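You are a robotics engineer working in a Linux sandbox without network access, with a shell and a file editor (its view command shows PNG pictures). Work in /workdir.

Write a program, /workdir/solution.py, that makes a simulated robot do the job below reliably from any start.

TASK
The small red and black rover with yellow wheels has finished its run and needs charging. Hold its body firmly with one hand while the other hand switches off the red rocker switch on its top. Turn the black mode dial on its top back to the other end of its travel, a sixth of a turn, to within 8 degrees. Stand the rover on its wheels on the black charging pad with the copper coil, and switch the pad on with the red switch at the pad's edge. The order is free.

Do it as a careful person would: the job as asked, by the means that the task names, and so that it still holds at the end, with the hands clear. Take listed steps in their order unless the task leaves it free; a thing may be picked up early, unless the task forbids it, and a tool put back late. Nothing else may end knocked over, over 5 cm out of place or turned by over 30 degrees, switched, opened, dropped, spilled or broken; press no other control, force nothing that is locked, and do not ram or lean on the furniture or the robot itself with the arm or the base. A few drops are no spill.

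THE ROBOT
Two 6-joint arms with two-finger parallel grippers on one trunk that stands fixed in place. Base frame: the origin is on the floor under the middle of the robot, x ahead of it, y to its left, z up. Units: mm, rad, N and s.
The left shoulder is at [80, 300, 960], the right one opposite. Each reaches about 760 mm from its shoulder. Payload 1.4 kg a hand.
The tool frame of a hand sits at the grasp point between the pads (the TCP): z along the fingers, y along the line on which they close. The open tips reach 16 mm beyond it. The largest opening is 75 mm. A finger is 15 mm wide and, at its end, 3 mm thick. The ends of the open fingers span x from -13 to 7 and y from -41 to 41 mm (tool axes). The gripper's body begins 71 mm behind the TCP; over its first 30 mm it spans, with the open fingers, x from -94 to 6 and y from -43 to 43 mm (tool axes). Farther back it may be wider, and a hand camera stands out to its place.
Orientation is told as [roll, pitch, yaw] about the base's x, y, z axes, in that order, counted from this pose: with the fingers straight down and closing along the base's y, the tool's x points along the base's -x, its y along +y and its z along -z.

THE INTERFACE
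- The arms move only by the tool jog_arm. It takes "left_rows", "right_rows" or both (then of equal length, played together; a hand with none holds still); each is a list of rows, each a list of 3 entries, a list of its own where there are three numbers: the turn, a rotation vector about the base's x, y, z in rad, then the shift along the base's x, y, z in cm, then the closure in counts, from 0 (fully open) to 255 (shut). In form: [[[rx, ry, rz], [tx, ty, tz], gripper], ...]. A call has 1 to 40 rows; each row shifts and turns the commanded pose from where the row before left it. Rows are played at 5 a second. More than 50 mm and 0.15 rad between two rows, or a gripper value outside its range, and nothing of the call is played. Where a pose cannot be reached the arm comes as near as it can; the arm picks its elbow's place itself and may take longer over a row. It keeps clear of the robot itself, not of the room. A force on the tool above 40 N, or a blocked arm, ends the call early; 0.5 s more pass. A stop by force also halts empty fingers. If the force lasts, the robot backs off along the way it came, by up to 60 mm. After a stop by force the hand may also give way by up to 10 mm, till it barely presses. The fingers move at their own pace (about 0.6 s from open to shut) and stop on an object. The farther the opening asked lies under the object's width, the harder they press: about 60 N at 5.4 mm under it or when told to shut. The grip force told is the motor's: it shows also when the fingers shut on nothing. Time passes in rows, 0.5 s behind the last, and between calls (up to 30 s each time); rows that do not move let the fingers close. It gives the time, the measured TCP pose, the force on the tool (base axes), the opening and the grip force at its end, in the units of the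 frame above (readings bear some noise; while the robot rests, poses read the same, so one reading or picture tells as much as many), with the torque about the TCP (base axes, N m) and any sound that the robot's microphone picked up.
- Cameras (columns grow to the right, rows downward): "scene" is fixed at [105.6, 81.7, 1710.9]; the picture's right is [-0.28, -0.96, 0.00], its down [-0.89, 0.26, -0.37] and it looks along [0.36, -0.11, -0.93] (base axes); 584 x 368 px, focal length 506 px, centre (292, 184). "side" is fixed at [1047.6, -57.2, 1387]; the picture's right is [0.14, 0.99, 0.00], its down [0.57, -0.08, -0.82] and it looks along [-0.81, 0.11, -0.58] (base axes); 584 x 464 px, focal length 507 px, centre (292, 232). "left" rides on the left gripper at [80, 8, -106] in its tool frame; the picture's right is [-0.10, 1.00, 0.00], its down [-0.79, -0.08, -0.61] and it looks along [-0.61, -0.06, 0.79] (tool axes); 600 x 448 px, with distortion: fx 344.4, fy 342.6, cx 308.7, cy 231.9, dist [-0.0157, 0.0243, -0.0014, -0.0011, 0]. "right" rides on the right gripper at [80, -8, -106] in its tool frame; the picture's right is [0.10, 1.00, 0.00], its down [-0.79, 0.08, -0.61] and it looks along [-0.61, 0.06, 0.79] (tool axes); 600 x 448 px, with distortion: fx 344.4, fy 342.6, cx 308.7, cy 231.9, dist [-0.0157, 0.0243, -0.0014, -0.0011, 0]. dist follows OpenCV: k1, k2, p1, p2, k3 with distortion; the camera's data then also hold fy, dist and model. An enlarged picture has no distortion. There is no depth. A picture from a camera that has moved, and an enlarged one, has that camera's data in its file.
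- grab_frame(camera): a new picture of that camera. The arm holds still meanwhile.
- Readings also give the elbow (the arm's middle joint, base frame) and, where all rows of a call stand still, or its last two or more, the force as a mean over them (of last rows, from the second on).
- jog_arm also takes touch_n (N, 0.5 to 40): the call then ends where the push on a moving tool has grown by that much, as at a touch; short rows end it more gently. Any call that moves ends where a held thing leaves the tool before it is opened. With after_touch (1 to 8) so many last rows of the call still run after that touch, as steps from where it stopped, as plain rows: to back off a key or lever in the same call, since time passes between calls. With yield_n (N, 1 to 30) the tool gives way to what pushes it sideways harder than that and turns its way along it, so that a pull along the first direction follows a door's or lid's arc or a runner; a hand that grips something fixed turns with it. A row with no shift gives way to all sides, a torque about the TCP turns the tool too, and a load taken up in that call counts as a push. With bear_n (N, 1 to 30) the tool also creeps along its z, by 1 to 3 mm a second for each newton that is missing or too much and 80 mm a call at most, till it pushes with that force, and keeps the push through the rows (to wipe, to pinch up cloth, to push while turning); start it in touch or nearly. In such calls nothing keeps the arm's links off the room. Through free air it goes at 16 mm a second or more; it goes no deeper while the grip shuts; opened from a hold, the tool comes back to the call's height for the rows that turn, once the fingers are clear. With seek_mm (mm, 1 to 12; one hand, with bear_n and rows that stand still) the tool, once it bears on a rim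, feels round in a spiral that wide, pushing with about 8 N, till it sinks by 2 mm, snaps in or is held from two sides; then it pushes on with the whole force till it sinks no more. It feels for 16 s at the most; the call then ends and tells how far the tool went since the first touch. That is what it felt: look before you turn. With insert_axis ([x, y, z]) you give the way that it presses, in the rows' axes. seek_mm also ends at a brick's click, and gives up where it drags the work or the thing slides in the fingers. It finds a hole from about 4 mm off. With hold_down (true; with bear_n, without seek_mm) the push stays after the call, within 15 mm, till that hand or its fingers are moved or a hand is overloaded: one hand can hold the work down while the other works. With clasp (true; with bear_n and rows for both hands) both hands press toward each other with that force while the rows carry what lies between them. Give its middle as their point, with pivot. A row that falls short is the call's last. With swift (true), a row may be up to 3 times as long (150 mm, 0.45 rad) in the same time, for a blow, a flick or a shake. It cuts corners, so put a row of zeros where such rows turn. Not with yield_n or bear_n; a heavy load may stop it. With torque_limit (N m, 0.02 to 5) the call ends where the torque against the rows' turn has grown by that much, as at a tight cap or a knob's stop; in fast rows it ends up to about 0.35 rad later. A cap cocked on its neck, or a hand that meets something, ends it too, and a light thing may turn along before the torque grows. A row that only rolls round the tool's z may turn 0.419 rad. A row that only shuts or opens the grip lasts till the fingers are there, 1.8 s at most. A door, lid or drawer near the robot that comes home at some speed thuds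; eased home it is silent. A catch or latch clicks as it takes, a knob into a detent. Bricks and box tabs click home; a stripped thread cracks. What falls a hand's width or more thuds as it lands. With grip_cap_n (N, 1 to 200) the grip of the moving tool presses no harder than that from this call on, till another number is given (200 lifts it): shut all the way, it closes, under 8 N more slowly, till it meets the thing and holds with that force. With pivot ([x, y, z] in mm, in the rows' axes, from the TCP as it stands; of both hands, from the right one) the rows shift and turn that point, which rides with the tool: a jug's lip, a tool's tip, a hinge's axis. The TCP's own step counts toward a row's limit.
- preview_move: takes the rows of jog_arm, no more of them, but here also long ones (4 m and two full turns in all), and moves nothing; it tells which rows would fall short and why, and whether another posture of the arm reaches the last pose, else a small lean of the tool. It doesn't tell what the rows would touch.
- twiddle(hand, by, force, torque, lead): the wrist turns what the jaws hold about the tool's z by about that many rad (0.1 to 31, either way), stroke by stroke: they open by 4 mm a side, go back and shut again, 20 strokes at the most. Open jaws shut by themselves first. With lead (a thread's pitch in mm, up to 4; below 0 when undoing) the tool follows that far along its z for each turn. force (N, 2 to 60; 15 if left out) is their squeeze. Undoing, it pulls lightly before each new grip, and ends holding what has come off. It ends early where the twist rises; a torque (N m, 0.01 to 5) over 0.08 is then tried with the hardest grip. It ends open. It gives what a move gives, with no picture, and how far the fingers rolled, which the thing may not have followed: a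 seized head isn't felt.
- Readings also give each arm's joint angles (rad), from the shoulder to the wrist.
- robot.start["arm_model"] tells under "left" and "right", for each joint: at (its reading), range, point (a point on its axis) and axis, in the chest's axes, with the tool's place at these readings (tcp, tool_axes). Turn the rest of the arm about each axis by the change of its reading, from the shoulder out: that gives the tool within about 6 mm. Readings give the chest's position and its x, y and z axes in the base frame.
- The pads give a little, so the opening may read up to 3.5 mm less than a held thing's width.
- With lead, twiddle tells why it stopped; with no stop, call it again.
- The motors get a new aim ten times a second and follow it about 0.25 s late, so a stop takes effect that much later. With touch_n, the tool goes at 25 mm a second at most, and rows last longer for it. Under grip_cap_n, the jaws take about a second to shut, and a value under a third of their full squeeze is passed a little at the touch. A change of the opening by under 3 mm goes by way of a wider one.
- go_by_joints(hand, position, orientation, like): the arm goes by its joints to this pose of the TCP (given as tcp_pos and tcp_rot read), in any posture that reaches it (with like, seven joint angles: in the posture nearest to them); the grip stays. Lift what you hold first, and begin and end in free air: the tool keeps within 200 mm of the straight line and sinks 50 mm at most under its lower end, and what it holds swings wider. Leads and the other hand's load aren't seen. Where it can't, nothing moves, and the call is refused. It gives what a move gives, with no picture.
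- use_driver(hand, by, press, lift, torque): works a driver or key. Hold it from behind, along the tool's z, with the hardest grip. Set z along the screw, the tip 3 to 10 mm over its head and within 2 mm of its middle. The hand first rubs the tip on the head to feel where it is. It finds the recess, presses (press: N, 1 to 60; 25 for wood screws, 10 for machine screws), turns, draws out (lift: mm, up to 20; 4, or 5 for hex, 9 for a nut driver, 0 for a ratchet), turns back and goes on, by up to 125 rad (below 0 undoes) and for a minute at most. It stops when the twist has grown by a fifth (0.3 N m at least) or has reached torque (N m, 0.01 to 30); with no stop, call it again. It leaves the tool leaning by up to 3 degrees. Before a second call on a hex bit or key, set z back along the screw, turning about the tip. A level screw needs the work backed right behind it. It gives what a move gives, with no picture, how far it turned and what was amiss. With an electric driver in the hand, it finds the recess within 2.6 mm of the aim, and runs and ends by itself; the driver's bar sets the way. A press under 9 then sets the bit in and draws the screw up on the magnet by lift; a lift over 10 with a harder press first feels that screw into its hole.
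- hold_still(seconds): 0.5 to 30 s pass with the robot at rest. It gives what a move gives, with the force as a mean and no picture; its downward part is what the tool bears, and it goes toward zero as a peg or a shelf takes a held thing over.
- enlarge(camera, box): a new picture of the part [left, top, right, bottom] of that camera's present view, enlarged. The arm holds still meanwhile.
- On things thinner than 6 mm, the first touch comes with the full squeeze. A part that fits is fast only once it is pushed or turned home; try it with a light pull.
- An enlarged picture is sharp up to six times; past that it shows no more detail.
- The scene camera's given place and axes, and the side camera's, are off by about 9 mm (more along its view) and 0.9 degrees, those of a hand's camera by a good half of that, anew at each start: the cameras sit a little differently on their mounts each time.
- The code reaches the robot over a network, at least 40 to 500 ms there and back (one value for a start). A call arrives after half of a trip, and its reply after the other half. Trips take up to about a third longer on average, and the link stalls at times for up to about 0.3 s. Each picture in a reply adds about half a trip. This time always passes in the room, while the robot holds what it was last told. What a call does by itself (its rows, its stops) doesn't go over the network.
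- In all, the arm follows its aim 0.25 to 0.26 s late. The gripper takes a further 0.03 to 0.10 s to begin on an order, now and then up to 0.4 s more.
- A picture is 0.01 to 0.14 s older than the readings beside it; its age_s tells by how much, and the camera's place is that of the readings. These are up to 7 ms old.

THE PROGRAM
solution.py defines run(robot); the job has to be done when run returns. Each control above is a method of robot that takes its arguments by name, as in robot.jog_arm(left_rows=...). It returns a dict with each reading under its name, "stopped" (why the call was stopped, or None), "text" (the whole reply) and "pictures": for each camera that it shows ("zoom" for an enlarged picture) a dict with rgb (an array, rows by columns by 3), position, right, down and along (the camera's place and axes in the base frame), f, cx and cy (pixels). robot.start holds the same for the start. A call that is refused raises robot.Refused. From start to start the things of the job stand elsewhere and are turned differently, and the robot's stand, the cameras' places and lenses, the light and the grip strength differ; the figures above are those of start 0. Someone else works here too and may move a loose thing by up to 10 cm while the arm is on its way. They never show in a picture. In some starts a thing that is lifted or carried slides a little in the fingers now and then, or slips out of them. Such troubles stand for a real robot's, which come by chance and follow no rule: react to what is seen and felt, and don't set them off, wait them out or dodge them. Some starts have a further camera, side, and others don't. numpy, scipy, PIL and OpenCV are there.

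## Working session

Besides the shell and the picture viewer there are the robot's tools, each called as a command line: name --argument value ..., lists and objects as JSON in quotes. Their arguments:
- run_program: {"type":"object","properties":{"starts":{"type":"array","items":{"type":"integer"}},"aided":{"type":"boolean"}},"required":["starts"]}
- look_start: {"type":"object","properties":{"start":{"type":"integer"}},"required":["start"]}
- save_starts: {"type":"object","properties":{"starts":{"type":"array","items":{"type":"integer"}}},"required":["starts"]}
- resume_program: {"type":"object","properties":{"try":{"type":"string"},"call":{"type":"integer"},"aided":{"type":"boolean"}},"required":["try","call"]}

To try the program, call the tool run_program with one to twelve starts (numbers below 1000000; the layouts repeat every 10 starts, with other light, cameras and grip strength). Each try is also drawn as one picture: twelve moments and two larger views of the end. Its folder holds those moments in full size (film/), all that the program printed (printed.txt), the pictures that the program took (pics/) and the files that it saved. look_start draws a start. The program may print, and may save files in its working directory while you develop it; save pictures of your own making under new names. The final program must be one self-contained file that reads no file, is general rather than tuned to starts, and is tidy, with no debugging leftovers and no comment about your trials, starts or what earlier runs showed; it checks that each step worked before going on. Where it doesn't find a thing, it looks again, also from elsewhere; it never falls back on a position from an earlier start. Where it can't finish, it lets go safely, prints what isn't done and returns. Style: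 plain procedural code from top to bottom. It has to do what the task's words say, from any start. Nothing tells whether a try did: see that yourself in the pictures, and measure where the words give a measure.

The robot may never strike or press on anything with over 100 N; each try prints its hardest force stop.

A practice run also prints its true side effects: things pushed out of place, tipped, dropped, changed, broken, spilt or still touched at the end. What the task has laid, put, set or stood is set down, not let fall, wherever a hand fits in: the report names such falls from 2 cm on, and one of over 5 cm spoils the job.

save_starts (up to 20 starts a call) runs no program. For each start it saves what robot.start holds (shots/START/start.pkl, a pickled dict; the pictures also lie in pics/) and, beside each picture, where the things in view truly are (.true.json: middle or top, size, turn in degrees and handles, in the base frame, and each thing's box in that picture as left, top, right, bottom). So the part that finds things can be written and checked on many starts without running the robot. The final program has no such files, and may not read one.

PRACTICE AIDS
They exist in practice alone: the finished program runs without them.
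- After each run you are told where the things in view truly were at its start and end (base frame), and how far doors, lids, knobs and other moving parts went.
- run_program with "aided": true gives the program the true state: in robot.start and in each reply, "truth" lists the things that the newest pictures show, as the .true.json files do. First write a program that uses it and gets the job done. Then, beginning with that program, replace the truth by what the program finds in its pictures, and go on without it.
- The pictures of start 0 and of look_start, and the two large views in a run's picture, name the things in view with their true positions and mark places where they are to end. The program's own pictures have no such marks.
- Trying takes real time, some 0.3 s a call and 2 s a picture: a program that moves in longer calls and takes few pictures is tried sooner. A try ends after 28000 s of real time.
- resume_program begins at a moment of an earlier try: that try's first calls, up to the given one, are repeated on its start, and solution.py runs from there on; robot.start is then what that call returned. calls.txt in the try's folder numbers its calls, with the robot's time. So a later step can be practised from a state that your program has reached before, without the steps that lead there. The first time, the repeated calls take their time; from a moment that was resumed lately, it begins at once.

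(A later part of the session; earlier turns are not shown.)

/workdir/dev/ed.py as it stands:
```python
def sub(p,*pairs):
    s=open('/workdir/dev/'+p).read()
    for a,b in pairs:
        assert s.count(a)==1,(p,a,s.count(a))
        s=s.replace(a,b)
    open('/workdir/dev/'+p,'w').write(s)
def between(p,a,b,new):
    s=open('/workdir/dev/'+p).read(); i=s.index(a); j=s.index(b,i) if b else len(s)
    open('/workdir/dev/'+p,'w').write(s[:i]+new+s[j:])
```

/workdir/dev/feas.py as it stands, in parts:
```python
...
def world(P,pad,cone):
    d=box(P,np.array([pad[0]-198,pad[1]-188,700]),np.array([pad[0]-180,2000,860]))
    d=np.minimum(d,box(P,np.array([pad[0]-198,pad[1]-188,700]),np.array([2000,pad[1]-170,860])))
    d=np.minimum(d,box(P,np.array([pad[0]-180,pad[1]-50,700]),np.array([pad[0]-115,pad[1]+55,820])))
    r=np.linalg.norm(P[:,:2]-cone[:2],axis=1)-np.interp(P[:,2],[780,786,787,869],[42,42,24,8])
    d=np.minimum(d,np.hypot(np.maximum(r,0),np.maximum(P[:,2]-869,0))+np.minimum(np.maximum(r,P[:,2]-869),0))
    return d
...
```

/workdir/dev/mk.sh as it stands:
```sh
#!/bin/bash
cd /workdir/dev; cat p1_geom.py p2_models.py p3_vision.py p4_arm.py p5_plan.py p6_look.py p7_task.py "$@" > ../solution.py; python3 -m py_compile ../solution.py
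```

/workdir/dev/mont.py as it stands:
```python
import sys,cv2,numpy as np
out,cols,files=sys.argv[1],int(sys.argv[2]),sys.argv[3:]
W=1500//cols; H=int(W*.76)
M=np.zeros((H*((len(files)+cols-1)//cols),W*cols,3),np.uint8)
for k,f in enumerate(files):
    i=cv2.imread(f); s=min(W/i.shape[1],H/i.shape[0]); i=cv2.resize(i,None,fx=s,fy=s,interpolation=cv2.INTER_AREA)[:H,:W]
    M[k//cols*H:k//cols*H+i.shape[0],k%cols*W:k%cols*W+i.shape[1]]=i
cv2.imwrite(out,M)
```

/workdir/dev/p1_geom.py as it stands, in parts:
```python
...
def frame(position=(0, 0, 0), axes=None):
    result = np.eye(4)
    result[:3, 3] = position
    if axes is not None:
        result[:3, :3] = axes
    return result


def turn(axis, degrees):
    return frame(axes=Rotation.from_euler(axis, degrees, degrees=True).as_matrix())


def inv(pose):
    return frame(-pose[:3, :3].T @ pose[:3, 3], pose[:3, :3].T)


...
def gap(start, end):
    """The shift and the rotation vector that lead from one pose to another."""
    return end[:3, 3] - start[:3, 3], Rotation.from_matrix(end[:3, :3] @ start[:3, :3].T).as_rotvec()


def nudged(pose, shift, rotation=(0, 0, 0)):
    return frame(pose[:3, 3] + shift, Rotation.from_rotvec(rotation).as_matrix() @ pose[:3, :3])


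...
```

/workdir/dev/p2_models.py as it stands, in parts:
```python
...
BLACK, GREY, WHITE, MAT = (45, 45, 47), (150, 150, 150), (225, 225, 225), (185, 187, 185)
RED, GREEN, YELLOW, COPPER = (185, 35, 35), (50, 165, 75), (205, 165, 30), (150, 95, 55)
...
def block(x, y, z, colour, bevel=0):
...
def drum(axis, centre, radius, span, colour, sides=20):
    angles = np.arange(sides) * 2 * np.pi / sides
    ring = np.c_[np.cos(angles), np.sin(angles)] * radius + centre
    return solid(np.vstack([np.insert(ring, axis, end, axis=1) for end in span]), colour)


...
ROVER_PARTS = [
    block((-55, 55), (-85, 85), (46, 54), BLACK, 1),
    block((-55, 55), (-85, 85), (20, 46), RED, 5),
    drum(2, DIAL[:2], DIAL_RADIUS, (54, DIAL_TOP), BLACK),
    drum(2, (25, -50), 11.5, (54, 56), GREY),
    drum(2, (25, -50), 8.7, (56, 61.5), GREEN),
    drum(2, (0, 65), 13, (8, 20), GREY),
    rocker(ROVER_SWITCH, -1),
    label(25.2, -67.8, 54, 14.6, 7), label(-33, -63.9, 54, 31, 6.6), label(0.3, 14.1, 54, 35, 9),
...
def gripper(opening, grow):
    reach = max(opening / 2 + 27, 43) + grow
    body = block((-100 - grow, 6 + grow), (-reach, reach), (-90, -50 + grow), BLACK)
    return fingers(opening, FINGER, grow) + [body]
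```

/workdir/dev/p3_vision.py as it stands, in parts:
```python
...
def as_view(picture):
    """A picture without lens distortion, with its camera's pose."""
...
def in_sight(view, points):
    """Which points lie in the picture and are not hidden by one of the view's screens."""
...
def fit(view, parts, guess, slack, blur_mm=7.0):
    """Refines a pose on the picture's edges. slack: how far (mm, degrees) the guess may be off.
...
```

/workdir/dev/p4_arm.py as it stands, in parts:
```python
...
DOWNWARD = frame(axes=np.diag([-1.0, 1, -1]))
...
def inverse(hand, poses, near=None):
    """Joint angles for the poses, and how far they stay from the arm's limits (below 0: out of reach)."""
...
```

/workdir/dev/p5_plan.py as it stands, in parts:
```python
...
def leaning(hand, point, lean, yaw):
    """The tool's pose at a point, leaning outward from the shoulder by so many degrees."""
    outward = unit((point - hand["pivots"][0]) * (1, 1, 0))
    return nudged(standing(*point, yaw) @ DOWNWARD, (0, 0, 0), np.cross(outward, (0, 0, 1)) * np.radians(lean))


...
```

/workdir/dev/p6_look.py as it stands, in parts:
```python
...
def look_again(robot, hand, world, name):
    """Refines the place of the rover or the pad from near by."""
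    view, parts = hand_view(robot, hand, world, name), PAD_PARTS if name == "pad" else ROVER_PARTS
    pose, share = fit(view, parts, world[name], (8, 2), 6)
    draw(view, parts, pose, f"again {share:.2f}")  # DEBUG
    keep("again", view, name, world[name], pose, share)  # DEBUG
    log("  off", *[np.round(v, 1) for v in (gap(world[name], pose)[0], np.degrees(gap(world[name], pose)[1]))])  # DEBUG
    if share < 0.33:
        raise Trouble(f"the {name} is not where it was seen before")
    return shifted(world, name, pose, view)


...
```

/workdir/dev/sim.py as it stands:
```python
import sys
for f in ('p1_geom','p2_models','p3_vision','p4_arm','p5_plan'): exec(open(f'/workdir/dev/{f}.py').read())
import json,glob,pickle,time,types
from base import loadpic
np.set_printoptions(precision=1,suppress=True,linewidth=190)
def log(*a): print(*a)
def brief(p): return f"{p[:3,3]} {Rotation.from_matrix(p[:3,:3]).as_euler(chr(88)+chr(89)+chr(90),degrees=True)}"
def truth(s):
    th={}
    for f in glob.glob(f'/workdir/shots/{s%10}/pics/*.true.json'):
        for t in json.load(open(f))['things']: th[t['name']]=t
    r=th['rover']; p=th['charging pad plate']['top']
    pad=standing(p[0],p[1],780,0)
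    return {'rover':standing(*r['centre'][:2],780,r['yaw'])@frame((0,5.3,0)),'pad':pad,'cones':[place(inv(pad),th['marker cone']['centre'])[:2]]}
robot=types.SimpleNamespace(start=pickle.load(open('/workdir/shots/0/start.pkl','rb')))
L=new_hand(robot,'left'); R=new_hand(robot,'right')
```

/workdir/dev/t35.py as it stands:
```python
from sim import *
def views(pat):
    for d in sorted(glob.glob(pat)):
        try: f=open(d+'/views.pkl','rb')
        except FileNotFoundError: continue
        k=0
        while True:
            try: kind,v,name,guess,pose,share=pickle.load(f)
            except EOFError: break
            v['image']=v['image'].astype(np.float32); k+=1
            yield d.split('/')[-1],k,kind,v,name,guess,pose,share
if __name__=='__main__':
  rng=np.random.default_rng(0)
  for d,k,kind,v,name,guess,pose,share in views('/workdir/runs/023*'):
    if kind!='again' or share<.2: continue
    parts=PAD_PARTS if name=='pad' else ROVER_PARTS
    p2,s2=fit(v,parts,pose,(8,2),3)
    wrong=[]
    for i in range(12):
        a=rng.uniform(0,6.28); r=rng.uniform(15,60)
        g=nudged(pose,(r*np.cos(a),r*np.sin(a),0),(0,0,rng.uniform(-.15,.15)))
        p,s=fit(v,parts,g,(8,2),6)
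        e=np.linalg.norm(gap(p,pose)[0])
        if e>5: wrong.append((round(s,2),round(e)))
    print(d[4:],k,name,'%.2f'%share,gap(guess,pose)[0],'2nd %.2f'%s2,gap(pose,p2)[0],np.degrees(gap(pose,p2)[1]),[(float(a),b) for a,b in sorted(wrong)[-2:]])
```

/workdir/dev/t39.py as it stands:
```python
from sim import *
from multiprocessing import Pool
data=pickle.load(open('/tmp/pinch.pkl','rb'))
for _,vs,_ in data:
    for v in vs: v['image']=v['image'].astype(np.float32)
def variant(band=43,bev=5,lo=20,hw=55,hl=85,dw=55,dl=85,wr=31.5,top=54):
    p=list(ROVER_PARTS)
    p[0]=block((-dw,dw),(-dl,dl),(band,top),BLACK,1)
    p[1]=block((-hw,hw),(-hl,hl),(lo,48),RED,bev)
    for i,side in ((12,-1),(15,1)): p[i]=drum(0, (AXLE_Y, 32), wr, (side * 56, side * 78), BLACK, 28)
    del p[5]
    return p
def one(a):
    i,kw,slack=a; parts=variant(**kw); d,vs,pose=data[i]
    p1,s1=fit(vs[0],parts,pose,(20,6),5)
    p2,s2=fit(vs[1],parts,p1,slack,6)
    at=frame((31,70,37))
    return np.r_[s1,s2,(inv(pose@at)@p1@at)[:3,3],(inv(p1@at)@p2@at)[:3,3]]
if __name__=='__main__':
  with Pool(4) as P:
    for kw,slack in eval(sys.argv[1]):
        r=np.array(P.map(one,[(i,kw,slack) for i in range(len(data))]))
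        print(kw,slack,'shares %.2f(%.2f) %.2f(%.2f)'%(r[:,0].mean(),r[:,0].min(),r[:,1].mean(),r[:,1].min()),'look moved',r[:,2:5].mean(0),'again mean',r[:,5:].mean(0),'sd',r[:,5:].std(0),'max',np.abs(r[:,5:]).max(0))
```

```bash
cd /workdir/dev; python3 t39.py "[(dict(lo=21,bev=6),s) for s in ((8,2),(3,1),(2,1))]+[(dict(lo=21,bev=6,band=43.5),(3,1))]"; cat > t40.py <<'E'
from t35 import *
from multiprocessing import Pool
NEW=list(ROVER_PARTS); NEW[0]=block((-55,55),(-85,85),(43,54),BLACK,1); NEW[1]=block((-55,55),(-85,85),(21,48),RED,6); del NEW[5]
V=[x for x in views('/workdir/runs/023*') if x[4]=='rover' and x[7]>.2]
def one(i):
    d,k,kind,v,name,guess,pose,share=V[i]; rng=np.random.default_rng(i)
    pinch=abs(v['pose'][2,2])<.5 and kind=='again'
    slack=(20,6) if kind=='look' else (3,1) if pinch else (8,2)
    p2,s2=fit(v,NEW,pose if kind=='look' else guess,slack,6); wrong=[(0,0)]
    for j in range(12*(kind=='again')):
        a=rng.uniform(0,6.28); r=rng.uniform(15,60)
        g=nudged(p2,(r*np.cos(a),r*np.sin(a),0),(0,0,rng.uniform(-.15,.15)))
        p,s=fit(v,NEW,g,slack,6); e=np.linalg.norm(gap(p,p2)[0])
        if e>5: wrong.append((round(float(s),2),round(e)))
    return f"{d[9:]} {kind}{'P'*pinch} {share:.2f}>{s2:.2f} {np.linalg.norm(gap(pose,p2)[0]):.1f} {max(wrong) if kind=='again' else ''}"
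with Pool(4) as P: print(' | '.join(P.map(one,range(len(V)))))
E
sed -i "s/'P'\*pinch/'P'*int(pinch)/" t40.py; python3 t40.py
```

```text
{'lo': 21, 'bev': 6} (8, 2) shares 0.71(0.61) 0.72(0.58) look moved [-1.7  2.6  2.1] again mean [ 2.3 -2.7 -1.6] sd [2.5 4.3 2.1] max [ 7.3 13.   6. ]
{'lo': 21, 'bev': 6} (3, 1) shares 0.71(0.61) 0.72(0.60) look moved [-1.7  2.6  2.1] again mean [ 2.  -2.3 -1.4] sd [2.4 4.  2.1] max [ 6.9 11.3  5.7]
{'lo': 21, 'bev': 6} (2, 1) shares 0.71(0.61) 0.72(0.52) look moved [-1.7  2.6  2.1] again mean [ 1.3 -1.6 -1.2] sd [2.3 3.5 2.2] max [ 5.7 10.   5.3]
{'lo': 21, 'bev': 6, 'band': 43.5} (3, 1) shares 0.72(0.63) 0.70(0.50) look moved [-1.7  2.7  2.2] again mean [ 2.1 -2.4 -1.7] sd [2.7 3.7 2.1] max [ 7.3 11.   5.8]
31 look 0.84>0.84 0.4  | 31 look 0.84>0.82 0.3  | 31 look 0.82>0.80 0.3  | 31 look 0.84>0.81 0.2  | 31 againP 0.61>0.70 0.7 (0.21, 26) | 31 look 0.63>0.66 6.4  | 31 againP 0.53>0.73 5.8 (0.63, 5) | 31 look 0.83>0.83 0.7  | 31 again 0.73>0.69 1.3 (0.25, 28) | 31 again 0.67>0.66 1.8 (0.29, 25) | 31 again 0.68>0.68 0.0 (0.31, 13) | 31 again 0.64>0.65 0.0 (0.39, 20) | 33 look 0.80>0.85 0.5  | 33 look 0.72>0.76 0.6  | 33 look 0.71>0.73 0.7  | 33 look 0.68>0.75 0.6  | 33 look 0.73>0.75 0.5  | 33 look 0.70>0.75 0.6  | 33 look 0.73>0.74 0.6  | 33 againP 0.61>0.71 1.0 (0.29, 25) | 33 look 0.62>0.65 4.6  | 33 againP 0.47>0.58 7.0 (0.49, 38) | 33 look 0.80>0.80 0.9  | 33 again 0.75>0.76 0.6 (0.27, 28) | 33 again 0.70>0.72 0.6 (0.28, 28) | 33 again 0.73>0.66 0.5 (0.18, 29) | 33 again 0.72>0.66 0.8 (0.21, 21) | 35 look 0.63>0.70 0.5  | 35 look 0.76>0.74 0.1  | 35 look 0.74>0.73 0.1  | 35 again 0.63>0.56 0.7 (0.21, 40) | 35 look 0.58>0.61 5.9  | 35 againP 0.45>0.59 5.5 (0.61, 34) | 35 look 0.60>0.63 5.6  | 35 againP 0.40>0.65 6.6 (0.57, 21) |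 35 look 0.81>0.79 0.8  | 35 again 0.71>0.72 1.0 (0.2, 28) | 35 again 0.67>0.65 1.5 (0.21, 30) | 35 again 0.68>0.68 0.0 (0.29, 14) | 35 again 0.70>0.72 0.2 (0.33, 6) | 37 look 0.84>0.83 0.1  | 37 look 0.88>0.86 0.2  | 37 look 0.88>0.84 0.2  | 37 again 0.64>0.70 0.4 (0.41, 17) | 37 look 0.64>0.64 6.3  | 37 againP 0.53>0.75 4.2 (0.53, 35) | 37 look 0.92>0.91 0.9  | 37 again 0.78>0.78 0.7 (0.23, 23) | 37 again 0.71>0.73 0.7 (0.22, 26) | 37 again 0.77>0.72 0.9 (0.22, 14) | 37 again 0.77>0.74 0.8 (0.21, 12)
```

```bash
cd /workdir/dev; cp p*.py old/; python3 - <<'E'
from ed import *
sub('p2_models.py',('''    block((-55, 55), (-85, 85), (46, 54), BLACK, 1),
    block((-55, 55), (-85, 85), (20, 46), RED, 5),
''','''    block((-55, 55), (-85, 85), (43, 54), BLACK, 1),
    block((-55, 55), (-85, 85), (21, 48), RED, 6),
'''),('''    drum(2, (0, 65), 13, (8, 20), GREY),
''',''))
sub('p6_look.py',('fit(view, parts, world[name], (8, 2), 6)','fit(view, parts, world[name], (4, 1.5), 6)'),('share < 0.33','share < 0.36'))
E
cat > force2.py <<'E'

_overviews = overviews
def overviews(robot, hands):
    for camera, view in _overviews(robot, hands):
        if camera != "scene":
            yield camera, view
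E
./mk.sh dbg.py force2.py
```

```text
(no output)
```

run_program --starts '[32,34,38]'

```text
start 32: the program ran to its end; ended at 268 s after 147 calls; force stops 0; side effects: none; picture: runs/024_start32/film.png
truly, at the start (base frame, mm): rover middle [515.0, 190.0, 807.0], turned 12.0 degrees; rover power switch middle [490.0, 149.0, 836.0], turned to 12.0 degrees (shut -12.0, open 12.0); rover mode dial middle [505.0, 234.0, 844.0], turned to 60.0 degrees (shut 0.0, open 60.0); charging pad plate top [580.0, -100.0, 783.0], turned 0.0 degrees; charging pad power switch middle [430.0, -81.0, 812.0], turned to -12.0 degrees (shut -12.0, open 12.0); marker cone middle [449.0, 450.0, 824.0], turned 51.0 degrees; rover right wheel middle [455.0, 146.0, 812.0], turned to 0.0 degrees (shut 0.0, open 360.0); rover go button middle [549.0, 151.0, 838.0], slid to -0.0 (shut 0.0, open 3.0); rover left wheel middle [588.0, 175.0, 812.0], turned to 0.0 degrees (shut 0.0, open 360.0)
truly, at the end (base frame, mm): rover middle [574.0, -90.0, 810.0], turned 2.0 degrees; rover power switch middle [542.0, -127.0, 839.0], turned to -12.0 degrees (shut -12.0, open 12.0); rover mode dial middle [572.0, -45.0, 847.0], turned to 0.0 degrees (shut 0.0, open 60.0); charging pad power switch middle [430.0, -79.0, 812.0], turned to 12.0 degrees (shut -12.0, open 12.0); marker cone middle [449.0, 450.0, 824.0], turned 51.0 degrees
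truly, parts that move: rover power switch turns from -12 (shut) to 12 (open) degrees: 12 at the start, -12 to 12 on the way, -12 at the end; rover mode dial turns from 0 (shut) to 60 (open) degrees: 60 at the start, -0 to 60 on the way, 0 at the end; charging pad power switch turns from -12 (shut) to 12 (open) degrees: -12 at the start, -12 to 12 on the way, 12 at the end; rover right wheel turns from 0 (shut) to 360 (open) degrees: 0 at the start, -0.8 to 69.1 on the way, 67.7 at the end; rover go button slides from 0 (shut) to 3 (open) mm: -0 at the start, -0 to -0 on the way, -0 at the end; rover left wheel turns from 0 (shut) to 360 (open) degrees: 0 at the start, 0 to 318.7 on the way, 318.7 at the end
The rover is off, its dial is back, and it is charging.

start 34: the program ran to its end; ended at 258 s after 151 calls; force stops 0; side effects: none; picture: runs/024_start34/film.png
truly, at the start (base frame, mm): rover middle [507.0, 74.0, 807.0], turned -20.0 degrees; rover power switch middle [464.0, 53.0, 836.0], turned to 12.0 degrees (shut -12.0, open 12.0); rover mode dial middle [523.0, 116.0, 844.0], turned to 60.0 degrees (shut 0.0, open 60.0); charging pad plate top [580.0, -150.0, 783.0], turned 0.0 degrees; charging pad power switch middle [430.0, -131.0, 812.0], turned to -12.0 degrees (shut -12.0, open 12.0); marker cone middle [510.0, 400.0, 824.0], turned 51.0 degrees; rover right wheel middle [433.0, 69.0, 812.0], turned to 0.0 degrees (shut 0.0, open 360.0); rover go button middle [515.0, 23.0, 838.0], slid to -0.0 (shut 0.0, open 3.0); rover left wheel middle [560.0, 22.0, 812.0], turned to 0.0 degrees (shut 0.0, open 360.0)
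truly, at the end (base frame, mm): rover middle [581.0, -150.0, 810.0], turned 3.0 degrees; rover power switch middle [550.0, -187.0, 839.0], turned to -12.0 degrees (shut -12.0, open 12.0); rover mode dial middle [578.0, -105.0, 847.0], turned to 0.0 degrees (shut 0.0, open 60.0); charging pad power switch middle [430.0, -129.0, 812.0], turned to 12.0 degrees (shut -12.0, open 12.0); marker cone middle [510.0, 400.0, 824.0], turned 51.0 degrees
truly, parts that move: rover power switch turns from -12 (shut) to 12 (open) degrees: 12 at the start, -12 to 12 on the way, -12 at the end; rover mode dial turns from 0 (shut) to 60 (open) degrees: 60 at the start, -0 to 60 on the way, 0 at the end; charging pad power switch turns from -12 (shut) to 12 (open) degrees: -12 at the start, -12 to 12 on the way, 12 at the end; rover right wheel turns from 0 (shut) to 360 (open) degrees: 0 at the start, 0 to 59.1 on the way, 57.7 at the end; rover go button slides from 0 (shut) to 3 (open) mm: -0 at the start, -0 to -0 on the way, -0 at the end; rover left wheel turns from 0 (shut) to 360 (open) degrees: 0 at the start, -0.4 to 176.3 on the way, 176.3 at the end
The rover is off, its dial is back, and it is charging.

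start 38: the program ran to its end; ended at 208 s after 127 calls; force stops 0; side effects: none; picture: runs/024_start38/film.png
truly, at the start (base frame, mm): rover middle [538.0, 49.0, 807.0], turned -2.0 degrees; rover power switch middle [504.0, 16.0, 836.0], turned to 12.0 degrees (shut -12.0, open 12.0); rover mode dial middle [539.0, 95.0, 844.0], turned to 60.0 degrees (shut 0.0, open 60.0); charging pad plate top [580.0, -150.0, 783.0], turned 0.0 degrees; charging pad power switch middle [430.0, -131.0, 812.0], turned to -12.0 degrees (shut -12.0, open 12.0); marker cone middle [486.0, 400.0, 824.0], turned 51.0 degrees; rover right wheel middle [469.0, 22.0, 812.0], turned to 0.0 degrees (shut 0.0, open 360.0); rover go button middle [562.0, 4.0, 838.0], slid to -0.0 (shut 0.0, open 3.0); rover left wheel middle [605.0, 18.0, 812.0], turned to 0.0 degrees (shut 0.0, open 360.0)
truly, at the end (base frame, mm): rover middle [580.0, -153.0, 810.0], turned 3.0 degrees; rover power switch middle [548.0, -190.0, 839.0], turned to -12.0 degrees (shut -12.0, open 12.0); rover mode dial middle [577.0, -108.0, 847.0], turned to 0.0 degrees (shut 0.0, open 60.0); charging pad power switch middle [430.0, -129.0, 812.0], turned to 12.0 degrees (shut -12.0, open 12.0); rover right wheel middle [513.0, -186.0, 815.0], turned to 17.9 degrees (shut 0.0, open 360.0)
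truly, parts that move: rover power switch turns from -12 (shut) to 12 (open) degrees: 12 at the start, -12 to 12 on the way, -12 at the end; rover mode dial turns from 0 (shut) to 60 (open) degrees: 60 at the start, -0 to 60 on the way, 0 at the end; charging pad power switch turns from -12 (shut) to 12 (open) degrees: -12 at the start, -12 to 12 on the way, 12 at the end; rover right wheel turns from 0 (shut) to 360 (open) degrees: 0 at the start, 0 to 19.6 on the way, 17.9 at the end; rover go button slides from 0 (shut) to 3 (open) mm: -0 at the start, -0 to -0 on the way, -0 at the end; rover left wheel turns from 0 (shut) to 360 (open) degrees: 0 at the start, -0.1 to 177.9 on the way, 177.9 at the end
The rover is off, its dial is back, and it is charging.
```

```bash
cd /workdir; dev/lg.sh runs/024*; tail -8 solution.py
```

```text
== runs/024_start32
#0f.94 #1f.98 #2s.79 #3s.68 
 S rover -66 293 3 0 0 12 #4l.79[2 16 -3] plan(right -84 -36 38 11 -20 -4 -5 76 4 sc 19) #5l.67[6 18 8] plan(left 71 -35 38 0 -25 0 -45 290 -15 sc 33) #6l.81[2 16 -3] plan(left 71 -35 38 0 -25 0 -45 290 -15 sc 33) #7a.58[5 -6 4] F19 #9s.79 #10s.61 
 S rover -43 285 2 0 0 -15 #11l.78[3 14 -5] plan(left -84 -34 38 -11 -20 4 -5 76 4 sc 19) #12a.70[3 0 -2] #14s.78 #15s.55 
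 S rover -9 65 5 -2 0 4 #16l.67[6 10 -3] #17a.66[6 0 2] swing(1 0 0 0 0 0) #20l.80[5 21 3] #21a.64[1 -5 0] press2(-1 -2 -3) swing(0 -1 0 0 0 0) #23a.60[-1 1 1] lamp(66 43) #24a.58[5 0 -4] dial(-30 147) #26a.54[-1 0 0] dial(29 126) #27s.70 #28s.58 
 S rover -4 9 10 -1 0 3 #29l.86[7 19 1] #30a.78[3 -5 0] press2(-2 0 -3) #32a.78[0 0 0] lamp(247 59) #33s.70 #34s.58 
 S rover -4 9 10 -1 0 3 
== runs/024_start34
#0f.91 #1f.97 #2s.60 #3s.69 
 S rover -70 231 2 1 0 -20 #4l.81[-16 0 -6] plan(left 75 -34 38 -11 -25 5 -70 240 0 sc 15) swing(0 0 -2 0 0 0) #5a.60[8 2 5] unsettled(1 0 -3 0 0 0) #7s.62 #8s.73 
 S rover -71 233 -2 0 0 0 #9l.80[-15 3 -6] plan(right -80 -35 39 0 -20 0 -5 76 4 sc 19) #10l.75[-6 6 2] plan(right -80 -35 39 0 -20 0 -5 76 4 sc 19) #11a.69[-2 0 0] #13s.89 #14s.05 #15s.69 
 S rover -6 75 3 0 -1 6 #16l.69[-14 1 -2] #17a.66[2 3 2] #20l.83[-8 -3 -1] #21a.75[-1 -2 -1] press2(-2 -2 -4) #23a.69[-1 3 1] lamp(75 53) #24a.61[5 -1 -2] dial(-30 131) swing(1 0 1 0 0 0) #26a.59[-1 0 1] dial(31 143) #27s.94 #28s.04 #29s.67 
 S rover 1 8 6 1 0 3 #30l.83[-9 5 0] #31a.87[0 -3 -1] press2(1 1 -4) #33a.84[0 1 0] lamp(246 79) #34s.93 #35s.04 #36s.68 
 S rover 1 8 5 1 0 3 
== runs/024_start38
#0f.85 #1f.97 #2s.81 #3s.73 
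 S rover -41 204 -2 1 0 -2 #4l.77[-3 -7 -1] plan(right -80 -35 39 0 -20 0 -5 76 4 sc 20) swing(0 0 -1 0 0 0) #5l.72[9 -6 8] plan(right -80 -35 39 0 -20 0 -5 76 4 sc 20) swing(0 0 0 0 0 0) #6a.75[0 2 3] #8s.40 #9s.84 #10s.72 
 S rover -6 81 8 0 -1 6 #11l.77[-3 -10 6] #12a.74[0 4 0] #15l.80[6 -17 4] #16a.74[3 2 -2] press2(-3 -2 -4) swing(0 0 1 0 0 0) #18a.70[0 2 1] lamp(91 55) #19a.59[0 5 -1] dial(-29 152) #21a.65[-1 -2 0] dial(30 160) #22s.07 #23s.86 #24s.04 #25s.71 
 S rover 2 11 11 1 -1 3 #26l.84[9 -17 10] #27a.84[-2 4 -2] press2(1 2 -3) #29a.81[-1 2 -1] lamp(255 85) #30s.87 #31s.04 #32s.70 
 S rover 2 10 10 1 0 3 
    import pickle  # DEBUG
    pickle.dump((kind, dict(view, image=view["image"].astype(np.uint8)), name, guess, pose, share), open("views.pkl", "ab"))  # DEBUG

_overviews = overviews
def overviews(robot, hands):
    for camera, view in _overviews(robot, hands):
        if camera != "scene":
            yield camera, view
```

```bash
cd /workdir/dev; ls ../shots/*/pics/*side.png | wc -l; ls -d ../shots/* | wc -l; cat > force3.py <<'E'

_overviews = overviews
def overviews(robot, hands):
    for camera, view in _overviews(robot, hands):
        if camera is None:
            yield camera, view
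E
./mk.sh dbg.py force3.py
```

```text
60
60
```

run_program --starts '[36,43]'

```text
start 36: the program ran to its end; ended at 678 s after 238 calls; force stops 0; side effects: none; picture: runs/025_start36/film.png
truly, at the start (base frame, mm): rover middle [686.0, 111.0, 807.0], turned -6.0 degrees; rover power switch middle [649.0, 80.0, 836.0], turned to 12.0 degrees (shut -12.0, open 12.0); rover mode dial middle [691.0, 156.0, 844.0], turned to 60.0 degrees (shut 0.0, open 60.0); charging pad plate top [530.0, -150.0, 783.0], turned 0.0 degrees; charging pad power switch middle [380.0, -131.0, 812.0], turned to -12.0 degrees (shut -12.0, open 12.0); marker cone middle [645.0, 400.0, 824.0], turned 51.0 degrees; rover right wheel middle [615.0, 89.0, 812.0], turned to 0.0 degrees (shut 0.0, open 360.0); rover go button middle [706.0, 63.0, 838.0], slid to -0.0 (shut 0.0, open 3.0); rover left wheel middle [750.0, 74.0, 812.0], turned to 0.0 degrees (shut 0.0, open 360.0)
truly, at the end (base frame, mm): rover middle [686.0, 111.0, 807.0], turned -6.0 degrees; rover power switch middle [649.0, 80.0, 836.0], turned to 12.0 degrees (shut -12.0, open 12.0); rover mode dial middle [691.0, 156.0, 844.0], turned to 60.0 degrees (shut 0.0, open 60.0); charging pad plate top [530.0, -150.0, 783.0], turned 0.0 degrees; charging pad power switch middle [380.0, -131.0, 812.0], turned to -12.0 degrees (shut -12.0, open 12.0); marker cone middle [645.0, 400.0, 824.0], turned 51.0 degrees
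truly, parts that move: rover power switch turns from -12 (shut) to 12 (open) degrees: 12 at the start, 12 to 12 on the way, 12 at the end; rover mode dial turns from 0 (shut) to 60 (open) degrees: 60 at the start, 60 to 60 on the way, 60 at the end; charging pad power switch turns from -12 (shut) to 12 (open) degrees: -12 at the start, -12 to -12 on the way, -12 at the end; rover right wheel turns from 0 (shut) to 360 (open) degrees: 0 at the start, 0 to 0 on the way, 0 at the end; rover go button slides from 0 (shut) to 3 (open) mm: -0 at the start, -0 to -0 on the way, -0 at the end; rover left wheel turns from 0 (shut) to 360 (open) degrees: 0 at the start, 0 to 0 on the way, 0 at the end
A step failed: the rover or the pad is not in sight.
A step failed: the rover or the pad is not in sight.
A step failed: the rover or the pad is not in sight.
A step failed: the rover or the pad is not in sight.
A step failed: the rover or the pad is not in sight.
A step failed: the rover or the pad is not in sight.
A step failed: the rover or the pad is not in sight.
A step failed: the rover or the pad is not in sight.
A step failed: the rover or the pad is not in sight.
A step failed: the rover or the pad is not in sight.
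A step failed: the rover or the pad is not in sight.
A step failed: the rover or the pad is not in sight.
A step failed: the rover or the pad is not in sight.
A step failed: the rover or the pad is not in sight.
A step failed: the rover or the pad is not in sight.
A step failed: the rover or the pad is not in sight.
A step failed: the rover or the pad is not in sight.
A step failed: the rover or the pad is not in sight.
A step failed: the rover or the pad is not in sight.
A step failed: the rover or the pad is not in sight.
A step failed: the rover or the pad is not in sight.
Not done: standing the rover on the pad, switching the pad on, switching the rover off, turning the dial back

start 43: the program ran to its end; ended at 477 s after 258 calls; force stops 0; side effects: none; picture: runs/025_start43/film.png
truly, at the start (base frame, mm): rover middle [588.0, 44.0, 807.0], turned 2.0 degrees; rover power switch middle [556.0, 9.0, 836.0], turned to 12.0 degrees (shut -12.0, open 12.0); rover mode dial middle [586.0, 90.0, 844.0], turned to 60.0 degrees (shut 0.0, open 60.0); charging pad plate top [530.0, -200.0, 783.0], turned 0.0 degrees; charging pad power switch middle [380.0, -181.0, 812.0], turned to -12.0 degrees (shut -12.0, open 12.0); marker cone middle [510.0, 292.0, 824.0], turned 51.0 degrees; rover right wheel middle [521.0, 13.0, 812.0], turned to 0.0 degrees (shut 0.0, open 360.0); rover go button middle [615.0, 1.0, 838.0], slid to -0.0 (shut 0.0, open 3.0); rover left wheel middle [657.0, 17.0, 812.0], turned to 0.0 degrees (shut 0.0, open 360.0)
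truly, at the end (base frame, mm): rover middle [588.0, 44.0, 807.0], turned 2.0 degrees; rover power switch middle [556.0, 9.0, 836.0], turned to 12.0 degrees (shut -12.0, open 12.0); rover mode dial middle [586.0, 90.0, 844.0], turned to 60.0 degrees (shut 0.0, open 60.0); charging pad plate top [530.0, -200.0, 783.0], turned 0.0 degrees; charging pad power switch middle [380.0, -181.0, 812.0], turned to -12.0 degrees (shut -12.0, open 12.0); marker cone middle [510.0, 292.0, 824.0], turned 51.0 degrees
truly, parts that move: rover power switch turns from -12 (shut) to 12 (open) degrees: 12 at the start, 12 to 12 on the way, 12 at the end; rover mode dial turns from 0 (shut) to 60 (open) degrees: 60 at the start, 60 to 60 on the way, 60 at the end; charging pad power switch turns from -12 (shut) to 12 (open) degrees: -12 at the start, -12 to -12 on the way, -12 at the end; rover right wheel turns from 0 (shut) to 360 (open) degrees: 0 at the start, 0 to 0 on the way, 0 at the end; rover go button slides from 0 (shut) to 3 (open) mm: -0 at the start, -0 to -0 on the way, -0 at the end; rover left wheel turns from 0 (shut) to 360 (open) degrees: 0 at the start, 0 to 0 on the way, 0 at the end
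A step failed: the rover or the pad is not in sight.
A step failed: the rover or the pad is not in sight.
A step failed: the rover or the pad is not in sight.
A step failed: the rover or the pad is not in sight.
A step failed: the rover or the pad is not in sight.
A step failed: the rover or the pad is not in sight.
A step failed: the rover or the pad is not in sight.
A step failed: the rover or the pad is not in sight.
A step failed: the rover or the pad is not in sight.
A step failed: the rover or the pad is not in sight.
A step failed: the rover or the pad is not in sight.
A step failed: the rover or the pad is not in sight.
A step failed: the rover or the pad is not in sight.
A step failed: the rover or the pad is not in sight.
A step failed: the rover or the pad is not in sight.
A step failed: the rover or the pad is not in sight.
A step failed: the right arm was stopped in row 13 (right hand): the arm was blocked; the commanded pose is now the measured one.
A step failed: the rover or the pad is not in sight.
A step failed: the rover or the pad is not in sight.
A step failed: the right arm was stopped in row 12 (right hand): the arm was blocked; the commanded pose is now the measured one.
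A step failed: the rover or the pad is not in sight.
Not done: standing the rover on the pad, switching the pad on, switching the rover off, turning the dial back
```

```bash
cd /workdir; head -60 runs/025_start43/log.txt | cut -c1-170; grep -B3 -A3 blocked runs/025_start43/log.txt | cut -c1-200 | head -20; python3 dev/mont.py /tmp/m.png 4 runs/025_start36/dbg_0[2-9].jpg runs/025_start43/dbg_0[2-9].jpg
```

```text
    l [298.3 558.4 956.8] lag [0.4 3.  0.1] F [-5.9 -6.5 -3.4] w 75.0 0.1 
  shot 0 fingers 1.00 [301.1 558.7 959.4] [-180.    -0.4 -134.6]
    r [ 300.6 -561.5  958.9] lag [-0.4  1.4 -2. ] F [-6.   6.1 -2.9] w 75.1 0.0 
  shot 1 fingers 1.00 [ 304.1 -560.8  962.1] [179.8  -0.  135. ]
    l [ 455.3  101.  1185.4] lag [ 2.3 -1.1  6.6] F [ 4.6 -0.1  2.1] w 75.0 0.0 
  still [ 0.8 -0.5  1.6] [-0.2 -0.4 -0. ]
  still [0. 0. 0.] [0. 0. 0.]
    l [296.7 557.7 955.4] lag [ 0.1  2.3 -1.7] F [-3.  -4.9 -2.5] w 75.0 0.1 
  shot 2 None 0.02 [976.4 336.9 777.1] [ -0.4   0.2 -90. ]
  shot 3 None 0.01 [979.8 329.9 766.7] [  -0.4    0.4 -108.4]
  shot 4 None 0.00 [908.5 493.8 771.7] [ -0.   -0.1 179.8]
    r [ 388.9   11.  1141.6] lag [-4.6 -3.3  9.9] F [3.  0.6 1. ] w 75.1 0.0 
  still [-0.2  0.   0.3] [ 0.1 -0.  -0. ]
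    r [ 300.2 -562.9  957.7] lag [-1.1 -0.2 -1.9] F [-5.6  7.9 -3.1] w 75.1 0.1 
  shot 5 None 0.10 [ 595.5 -102.1  755.2] [  -1.     0.5 -103.5]
  shot 6 None 0.09 [ 596.5 -106.8  790.1] [  0.4   0.4 -90.2]
  shot 7 None 0.07 [ 648.3 -116.3  766.8] [ -0.8   0.3 -79.1]
TROUBLE the rover or the pad is not in sight
    l [ 455.5  102.1 1198.4] lag [ 0.7 -1.6 -1.3] F [-1.3  1.8 -0.7] w 75.0 0.1 
  still [0. 0. 0.] [0. 0. 0.]
    l [295.6 556.7 954.3] lag [-0.4  2.6 -2. ] F [-5.4 -6.3 -3.5] w 75.0 0.1 
  shot 8 None 0.02 [988.6 319.7 768.9] [  -0.2    0.1 -102.3]
  shot 9 None 0.00 [904. 500. 780.] [  -0.   -0. -180.]
  shot 10 None 0.02 [964.7 331.8 767.8] [   0.    -0.4 -114. ]
    r [ 382.2    9.5 1151. ] lag [ 2.1 -1.8  0.6] F [-4.7 -4.4 -7.8] w 75.1 0.1 
  still [-0.1  0.1  0.3] [0. 0. 0.]
    r [ 297.9 -562.8  954.9] lag [ 0.8 -1.7 -0.3] F [-1.1  1.9 -0.8] w 75.1 0.0 
  shot 11 None 0.13 [590.6 -99.6 759.9] [  -1.1    0.5 -103.7]
  shot 12 None 0.08 [ 596.4 -107.   787.5] [  0.7   0.6 -90.1]
  shot 13 None 0.03 [646.9 -93.9 790.5] [  0.3  -0.2 -71.5]
TROUBLE the rover or the pad is not in sight
    l [ 416.7  115.1 1177.9] lag [ 5.9  1.3 -0.7] F [-3.8  3.4 -5.5] w 75.0 0.1 
  still [ 0.3 -0.5 -0.7] [-0.   0.1 -0.1]
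  still [ 0.  -0.1  0. ] [0. 0. 0.]
    l [292.6 555.4 953.7] lag [ 1.5  2.9 -2.4] F [-3.7 -5.1 -1.3] w 75.0 0.0 
  shot 14 None 0.01 [857.8 300.  769.6] [ -0.1  -0.1 -90.1]
  shot 15 None 0.02 [829.  306.4 765.6] [ -0.   -0.2 -96. ]
  shot 16 None 0.00 [876.7 331.6 787. ] [ -0.    0.1 -78. ]
    r [ 418.2   31.1 1162.1] lag [-3.5  3.2 -4. ] F [1.7 2.1 1.5] w 75.1 0.1 
  still [-0.4  0.1 -5. ] [-0.5  0.7  0. ]
  still [-0.1  0.   0.1] [0. 0. 0.]
    r [ 294.7 -562.7  952. ] lag [ 1.6 -1.7 -0.2] F [-5.1  7.2 -1.8] w 75.1 0.0 
  shot 17 None 0.00 [675.6 402.3 785.5] [  -0.     0.  -125.9]
  shot 18 None 0.00 [702.3 380.7 782.4] [   0.    -0.  -113.8]
  shot 19 None 0.02 [635.  433.6 758.4] [  -0.2   -0.1 -143.9]
TROUBLE the rover or the pad is not in sight
    l [ 419.7  118.8 1186.5] lag [-1.8 -0.2 -3.4] F [1.6 0.8 1.7] w 75.0 0.1 
  still [-1.   0.4 -1. ] [ 0.2  0.3 -0. ]
  still [0. 0. 0.] [0. 0. 0.]
    l [291.1 555.2 953.3] lag [-0.   1.8 -2.6] F [-3.9 -5.6 -2.5] w 75.0 0.0 
  shot 20 None 0.03 [853.3 304.7 764.2] [ -0.   -0.2 -90. ]
  shot 21 None 0.03 [828.  311.4 765.7] [   0.    -0.2 -102. ]
  shot 22 None 0.00 [886.4 334.1 785. ] [ -0.    0.1 -78. ]
    r [ 385.5    6.9 1145.8] lag [-1.2  0.8  5.7] F [3.8 1.8 3. ] w 75.1 0.1 
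  still [-0.1  0.   0. ] [ 0.   0.1 -0. ]
    r [ 296.4 -561.2  948.9] lag [-3.3 -3.1  0. ] F [-5.3  6.6 -2.1] w 75.1 0.1 
  shot 23 None 0.11 [ 595.3 -102.   754.6] [  -1.1    0.6 -103.5]
  shot 24 None 0.09 [ 609.1 -114.5  779. ] [ -0.2   0.7 -90.3]
  shot 25 None 0.06 [ 645.5 -116.3  770.4] [ -1.    0.1 -79.1]
TROUBLE the rover or the pad is not in sight
  shot 100 None 0.00 [896.6 328.2 775.7] [ -0.   -0.1 -83.9]
  shot 101 None 0.04 [843.2 319.5 764.9] [  -0.1   -0.3 -108.2]
    r [ -69.3 -907.9  848. ] lag [479.  937.7 299.7] F [-2.   1.6 -3.1] w 75.1 0.1 
    r [   9.  -836.   967.2] lag [400.7 865.8 180.5] F [-0.3  0.7  0.7] w 75.1 0.1 stops so far: 1 stopped in row 13 (right hand): the arm was blocked; the commanded pose is now the measured one
TROUBLE the right arm was stopped in row 13 (right hand): the arm was blocked; the commanded pose is now the measured one
    l [286.6 568.9 947.1] lag [ 14.9 -10.6  16. ] F [-1.4 -1.5 -1. ] w 75.0 0.0 stops so far: 1
    r [  30.5 -835.2  927.4] lag [ 256.   283.6 -357.5] F [ 3.4 -6.1  4.1] w 75.1 0.1 stops so far: 1
    l [ 444.7  111.  1179.7] lag [ 12.7 -11.   13. ] F [ 6.9 -2.1  6.7] w 75.0 0.1 stops so far: 1
--
  shot 115 None 0.00 [929.8 323.9 773.4] [ -0.   -0.1 -77.9]
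  shot 116 None 0.04 [873.1 313.9 765.9] [   0.    -0.2 -102.1]
    r [-161.1 -926.2  814.8] lag [ 472.9  866.5 -249.6] F [ 1.1 -7.9  0.4] w 75.1 0.0 stops so far: 1
    r [-157.8 -915.7  808.1] lag [ 469.6  856.  -242.9] F [ 0.2  0.  -0.6] w 75.1 0.0 stops so far: 2 stopped in row 12 (right hand): the arm was blocked; the commanded pose is now the measured one
TROUBLE the right arm was stopped in row 12 (right hand): the arm was blocked; the commanded pose is now the measured one
    l [291.1 566.  949.8] lag [11.5 -6.5 14.8] F [3.3 5.8 0.4] w 75.0 0.0 stops so far: 2
    r [ 301.4 -558.2  959.7] lag [ 0.1 -0.1  3.4] F [ 3.9 -6.2  2. ] w 75.1 0.0 stops so far: 2
    l [ 418.1  118.9 1183.5] lag [ 8.6 -4.5 13.6] F [ 6.8 -2.5  6.2] w 75.0 0.3 stops so far: 2
```

View /tmp/m.png

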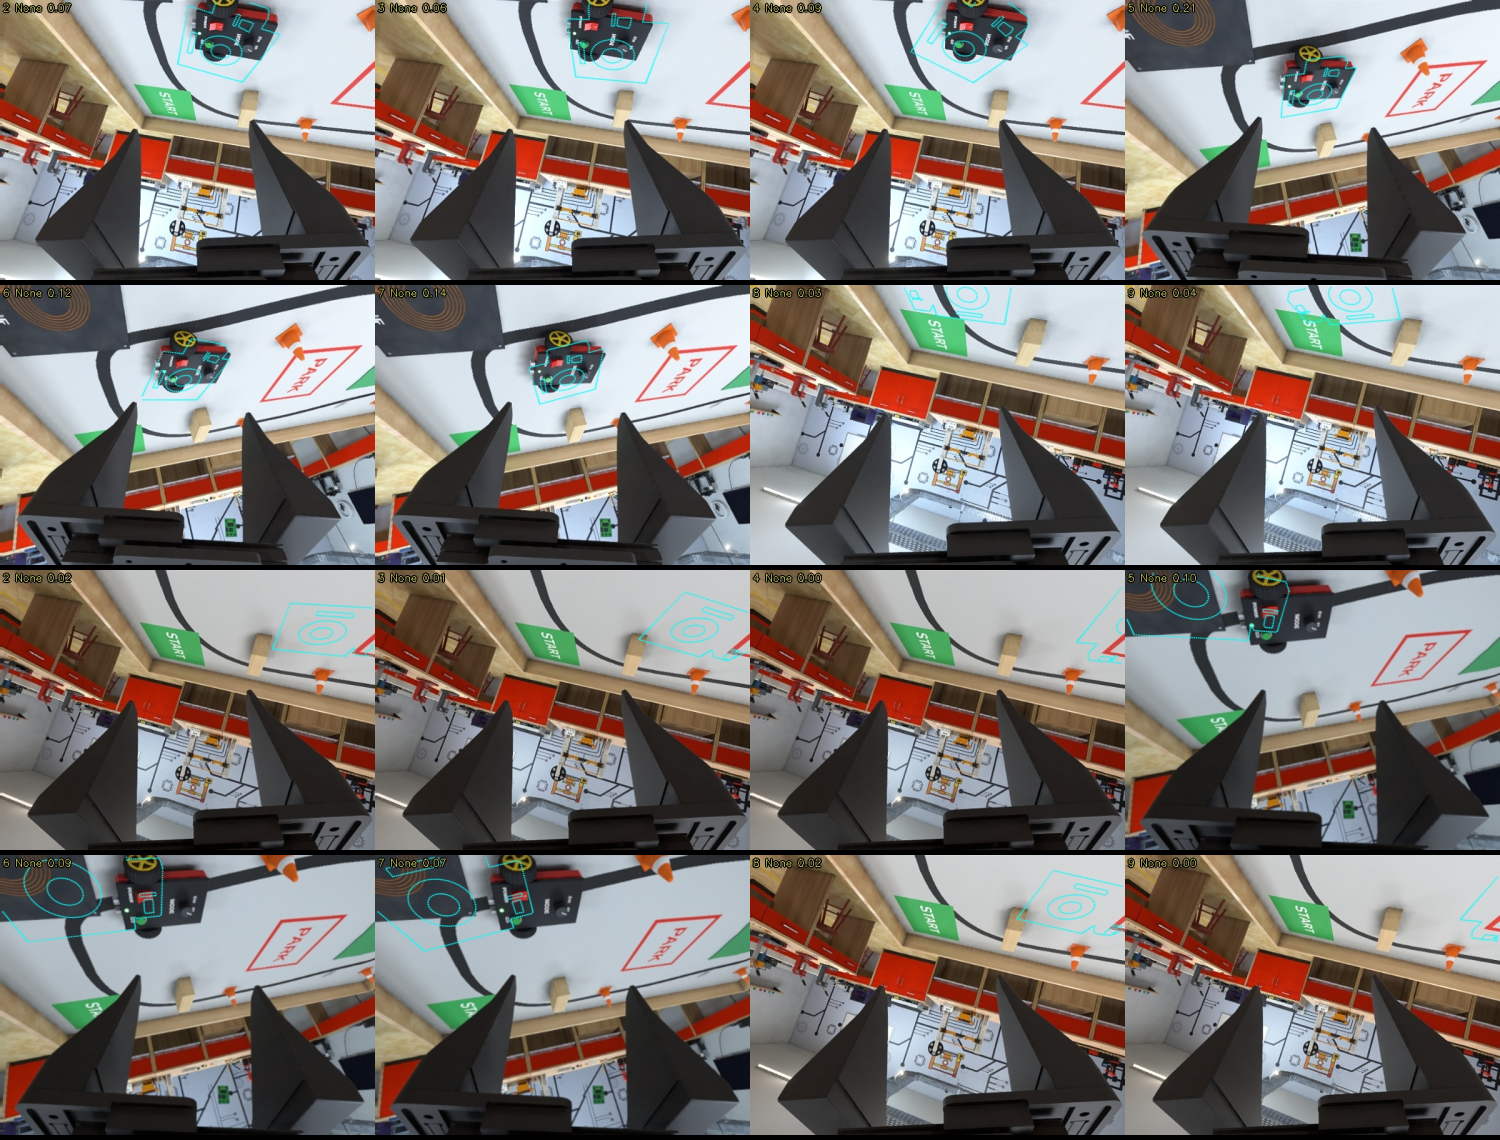

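```bash
cd /workdir/dev; cat > t41.py <<'E'
from sim import *
st=robot.start
pts=np.array([(x,y,780) for x in np.arange(360,760,40) for y in np.arange(-300,380,40)])
for h in (L,R):
    print(h['side'],'old pose room',inverse(h,frame((330, 60 + 100 * h["sign"], 1120)) @ turn("y", -5) @ DOWNWARD)[1], h['limits'].round(2).tolist())
    v0=as_view(st['pictures'][h['side']]); mount=inv(h['pose'])@v0['pose']
    cand=[]
    for b in range(0,61,10):
      for r in range(200,480,40):
        for z in range(980,1221,30):
          for lean in range(-25,41,5):
            for dy in (-45,-30,-15,0,15,30,45):
              a=np.radians(-h['sign']*b); p=np.r_[h['pivots'][0][:2]+r*np.array([np.cos(a),np.sin(a)]),z]
              cand.append(((b,r,z,lean,dy),leaning(h,p,lean,np.degrees(a)+dy)))
    j,room=inverse(h,np.array([c[1] for c in cand]))
    res=[]
    for (k,pose),rm,q in zip(cand,room,j):
        if rm<.1: continue
        v=dict(v0,pose=pose@mount,screens=[(gripper(75,3),pose)])
        res.append((in_sight(v,pts).mean(),k,rm,pose[:3,3],q))
    res.sort(key=lambda x:-x[0])
    print(len(res))
    for r in res[:8]: print('%.2f'%r[0],r[1],'%.2f'%r[2],r[3],r[4].round(2).tolist())
E
time python3 t41.py
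```

```text
left old pose room [-1.] [[-2.58, 3.02], [-1.54, 2.06], [0.03, 3.05], [-1.54, 1.54], [0.03, 3.11], [-2.06, 2.06]]
12327
0.98 (30, 200, 1070, 35, 30) 0.35 [ 233.1  199.9 1070. ] [0.36, -0.61, 1.96, 1.19, 1.48, 0.39]
0.98 (30, 200, 1100, 30, 30) 0.17 [ 233.1  199.9 1100. ] [0.38, -0.47, 1.73, 1.36, 1.5, 0.4]
0.97 (30, 200, 1010, 40, 15) 0.46 [ 233.1  199.9 1010. ] [0.43, -0.77, 2.29, 0.92, 1.51, 0.19]
0.96 (30, 200, 980, 40, 15) 0.38 [233.1 199.9 980. ] [0.43, -0.8, 2.42, 0.82, 1.51, 0.19]
0.96 (30, 200, 1010, 40, 30) 0.45 [ 233.1  199.9 1010. ] [0.35, -0.78, 2.3, 0.92, 1.46, 0.39]
0.96 (30, 200, 1040, 35, 30) 0.45 [ 233.1  199.9 1040. ] [0.36, -0.65, 2.1, 1.09, 1.48, 0.39]
0.96 (40, 200, 1070, 35, 30) 0.35 [ 213.1  171.3 1070. ] [0.54, -0.61, 1.96, 1.19, 1.48, 0.39]
0.96 (40, 200, 1100, 30, 30) 0.17 [ 213.1  171.3 1100. ] [0.55, -0.47, 1.73, 1.36, 1.5, 0.4]
right old pose room [-1.] [[-2.58, 3.02], [-1.54, 2.06], [0.03, 3.05], [-1.54, 1.54], [0.03, 3.11], [-2.06, 2.06]]
12341
0.98 (30, 200, 1010, 40, -15) 0.46 [ 233.1 -200.1 1010. ] [0.43, -0.77, 2.29, 0.92, 1.51, 0.19]
0.98 (40, 200, 1040, 40, -30) 0.52 [ 213.1 -171.5 1040. ] [0.52, -0.74, 2.17, 1.02, 1.46, 0.39]
0.98 (40, 200, 1070, 35, -30) 0.35 [ 213.1 -171.5 1070. ] [0.54, -0.61, 1.96, 1.19, 1.48, 0.39]
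0.98 (50, 200, 1160, 40, -45) 0.13 [ 188.5 -146.9 1160. ] [0.61, -0.51, 1.56, 1.41, 1.4, 0.58]
0.97 (30, 200, 1100, 30, -30) 0.17 [ 233.1 -200.1 1100. ] [0.38, -0.47, 1.73, 1.36, 1.5, 0.4]
0.97 (40, 200, 1070, 40, -30) 0.42 [ 213.1 -171.5 1070. ] [0.52, -0.69, 2.03, 1.11, 1.46, 0.39]
0.97 (40, 200, 1100, 35, -30) 0.25 [ 213.1 -171.5 1100. ] [0.54, -0.55, 1.8, 1.29, 1.48, 0.39]
0.97 (50, 200, 1130, 40, -45) 0.23 [ 188.5 -146.9 1130. ] [0.61, -0.58, 1.74, 1.31, 1.4, 0.58]
real	0m32.732s
user	0m32.112s
sys	0m0.540s
```

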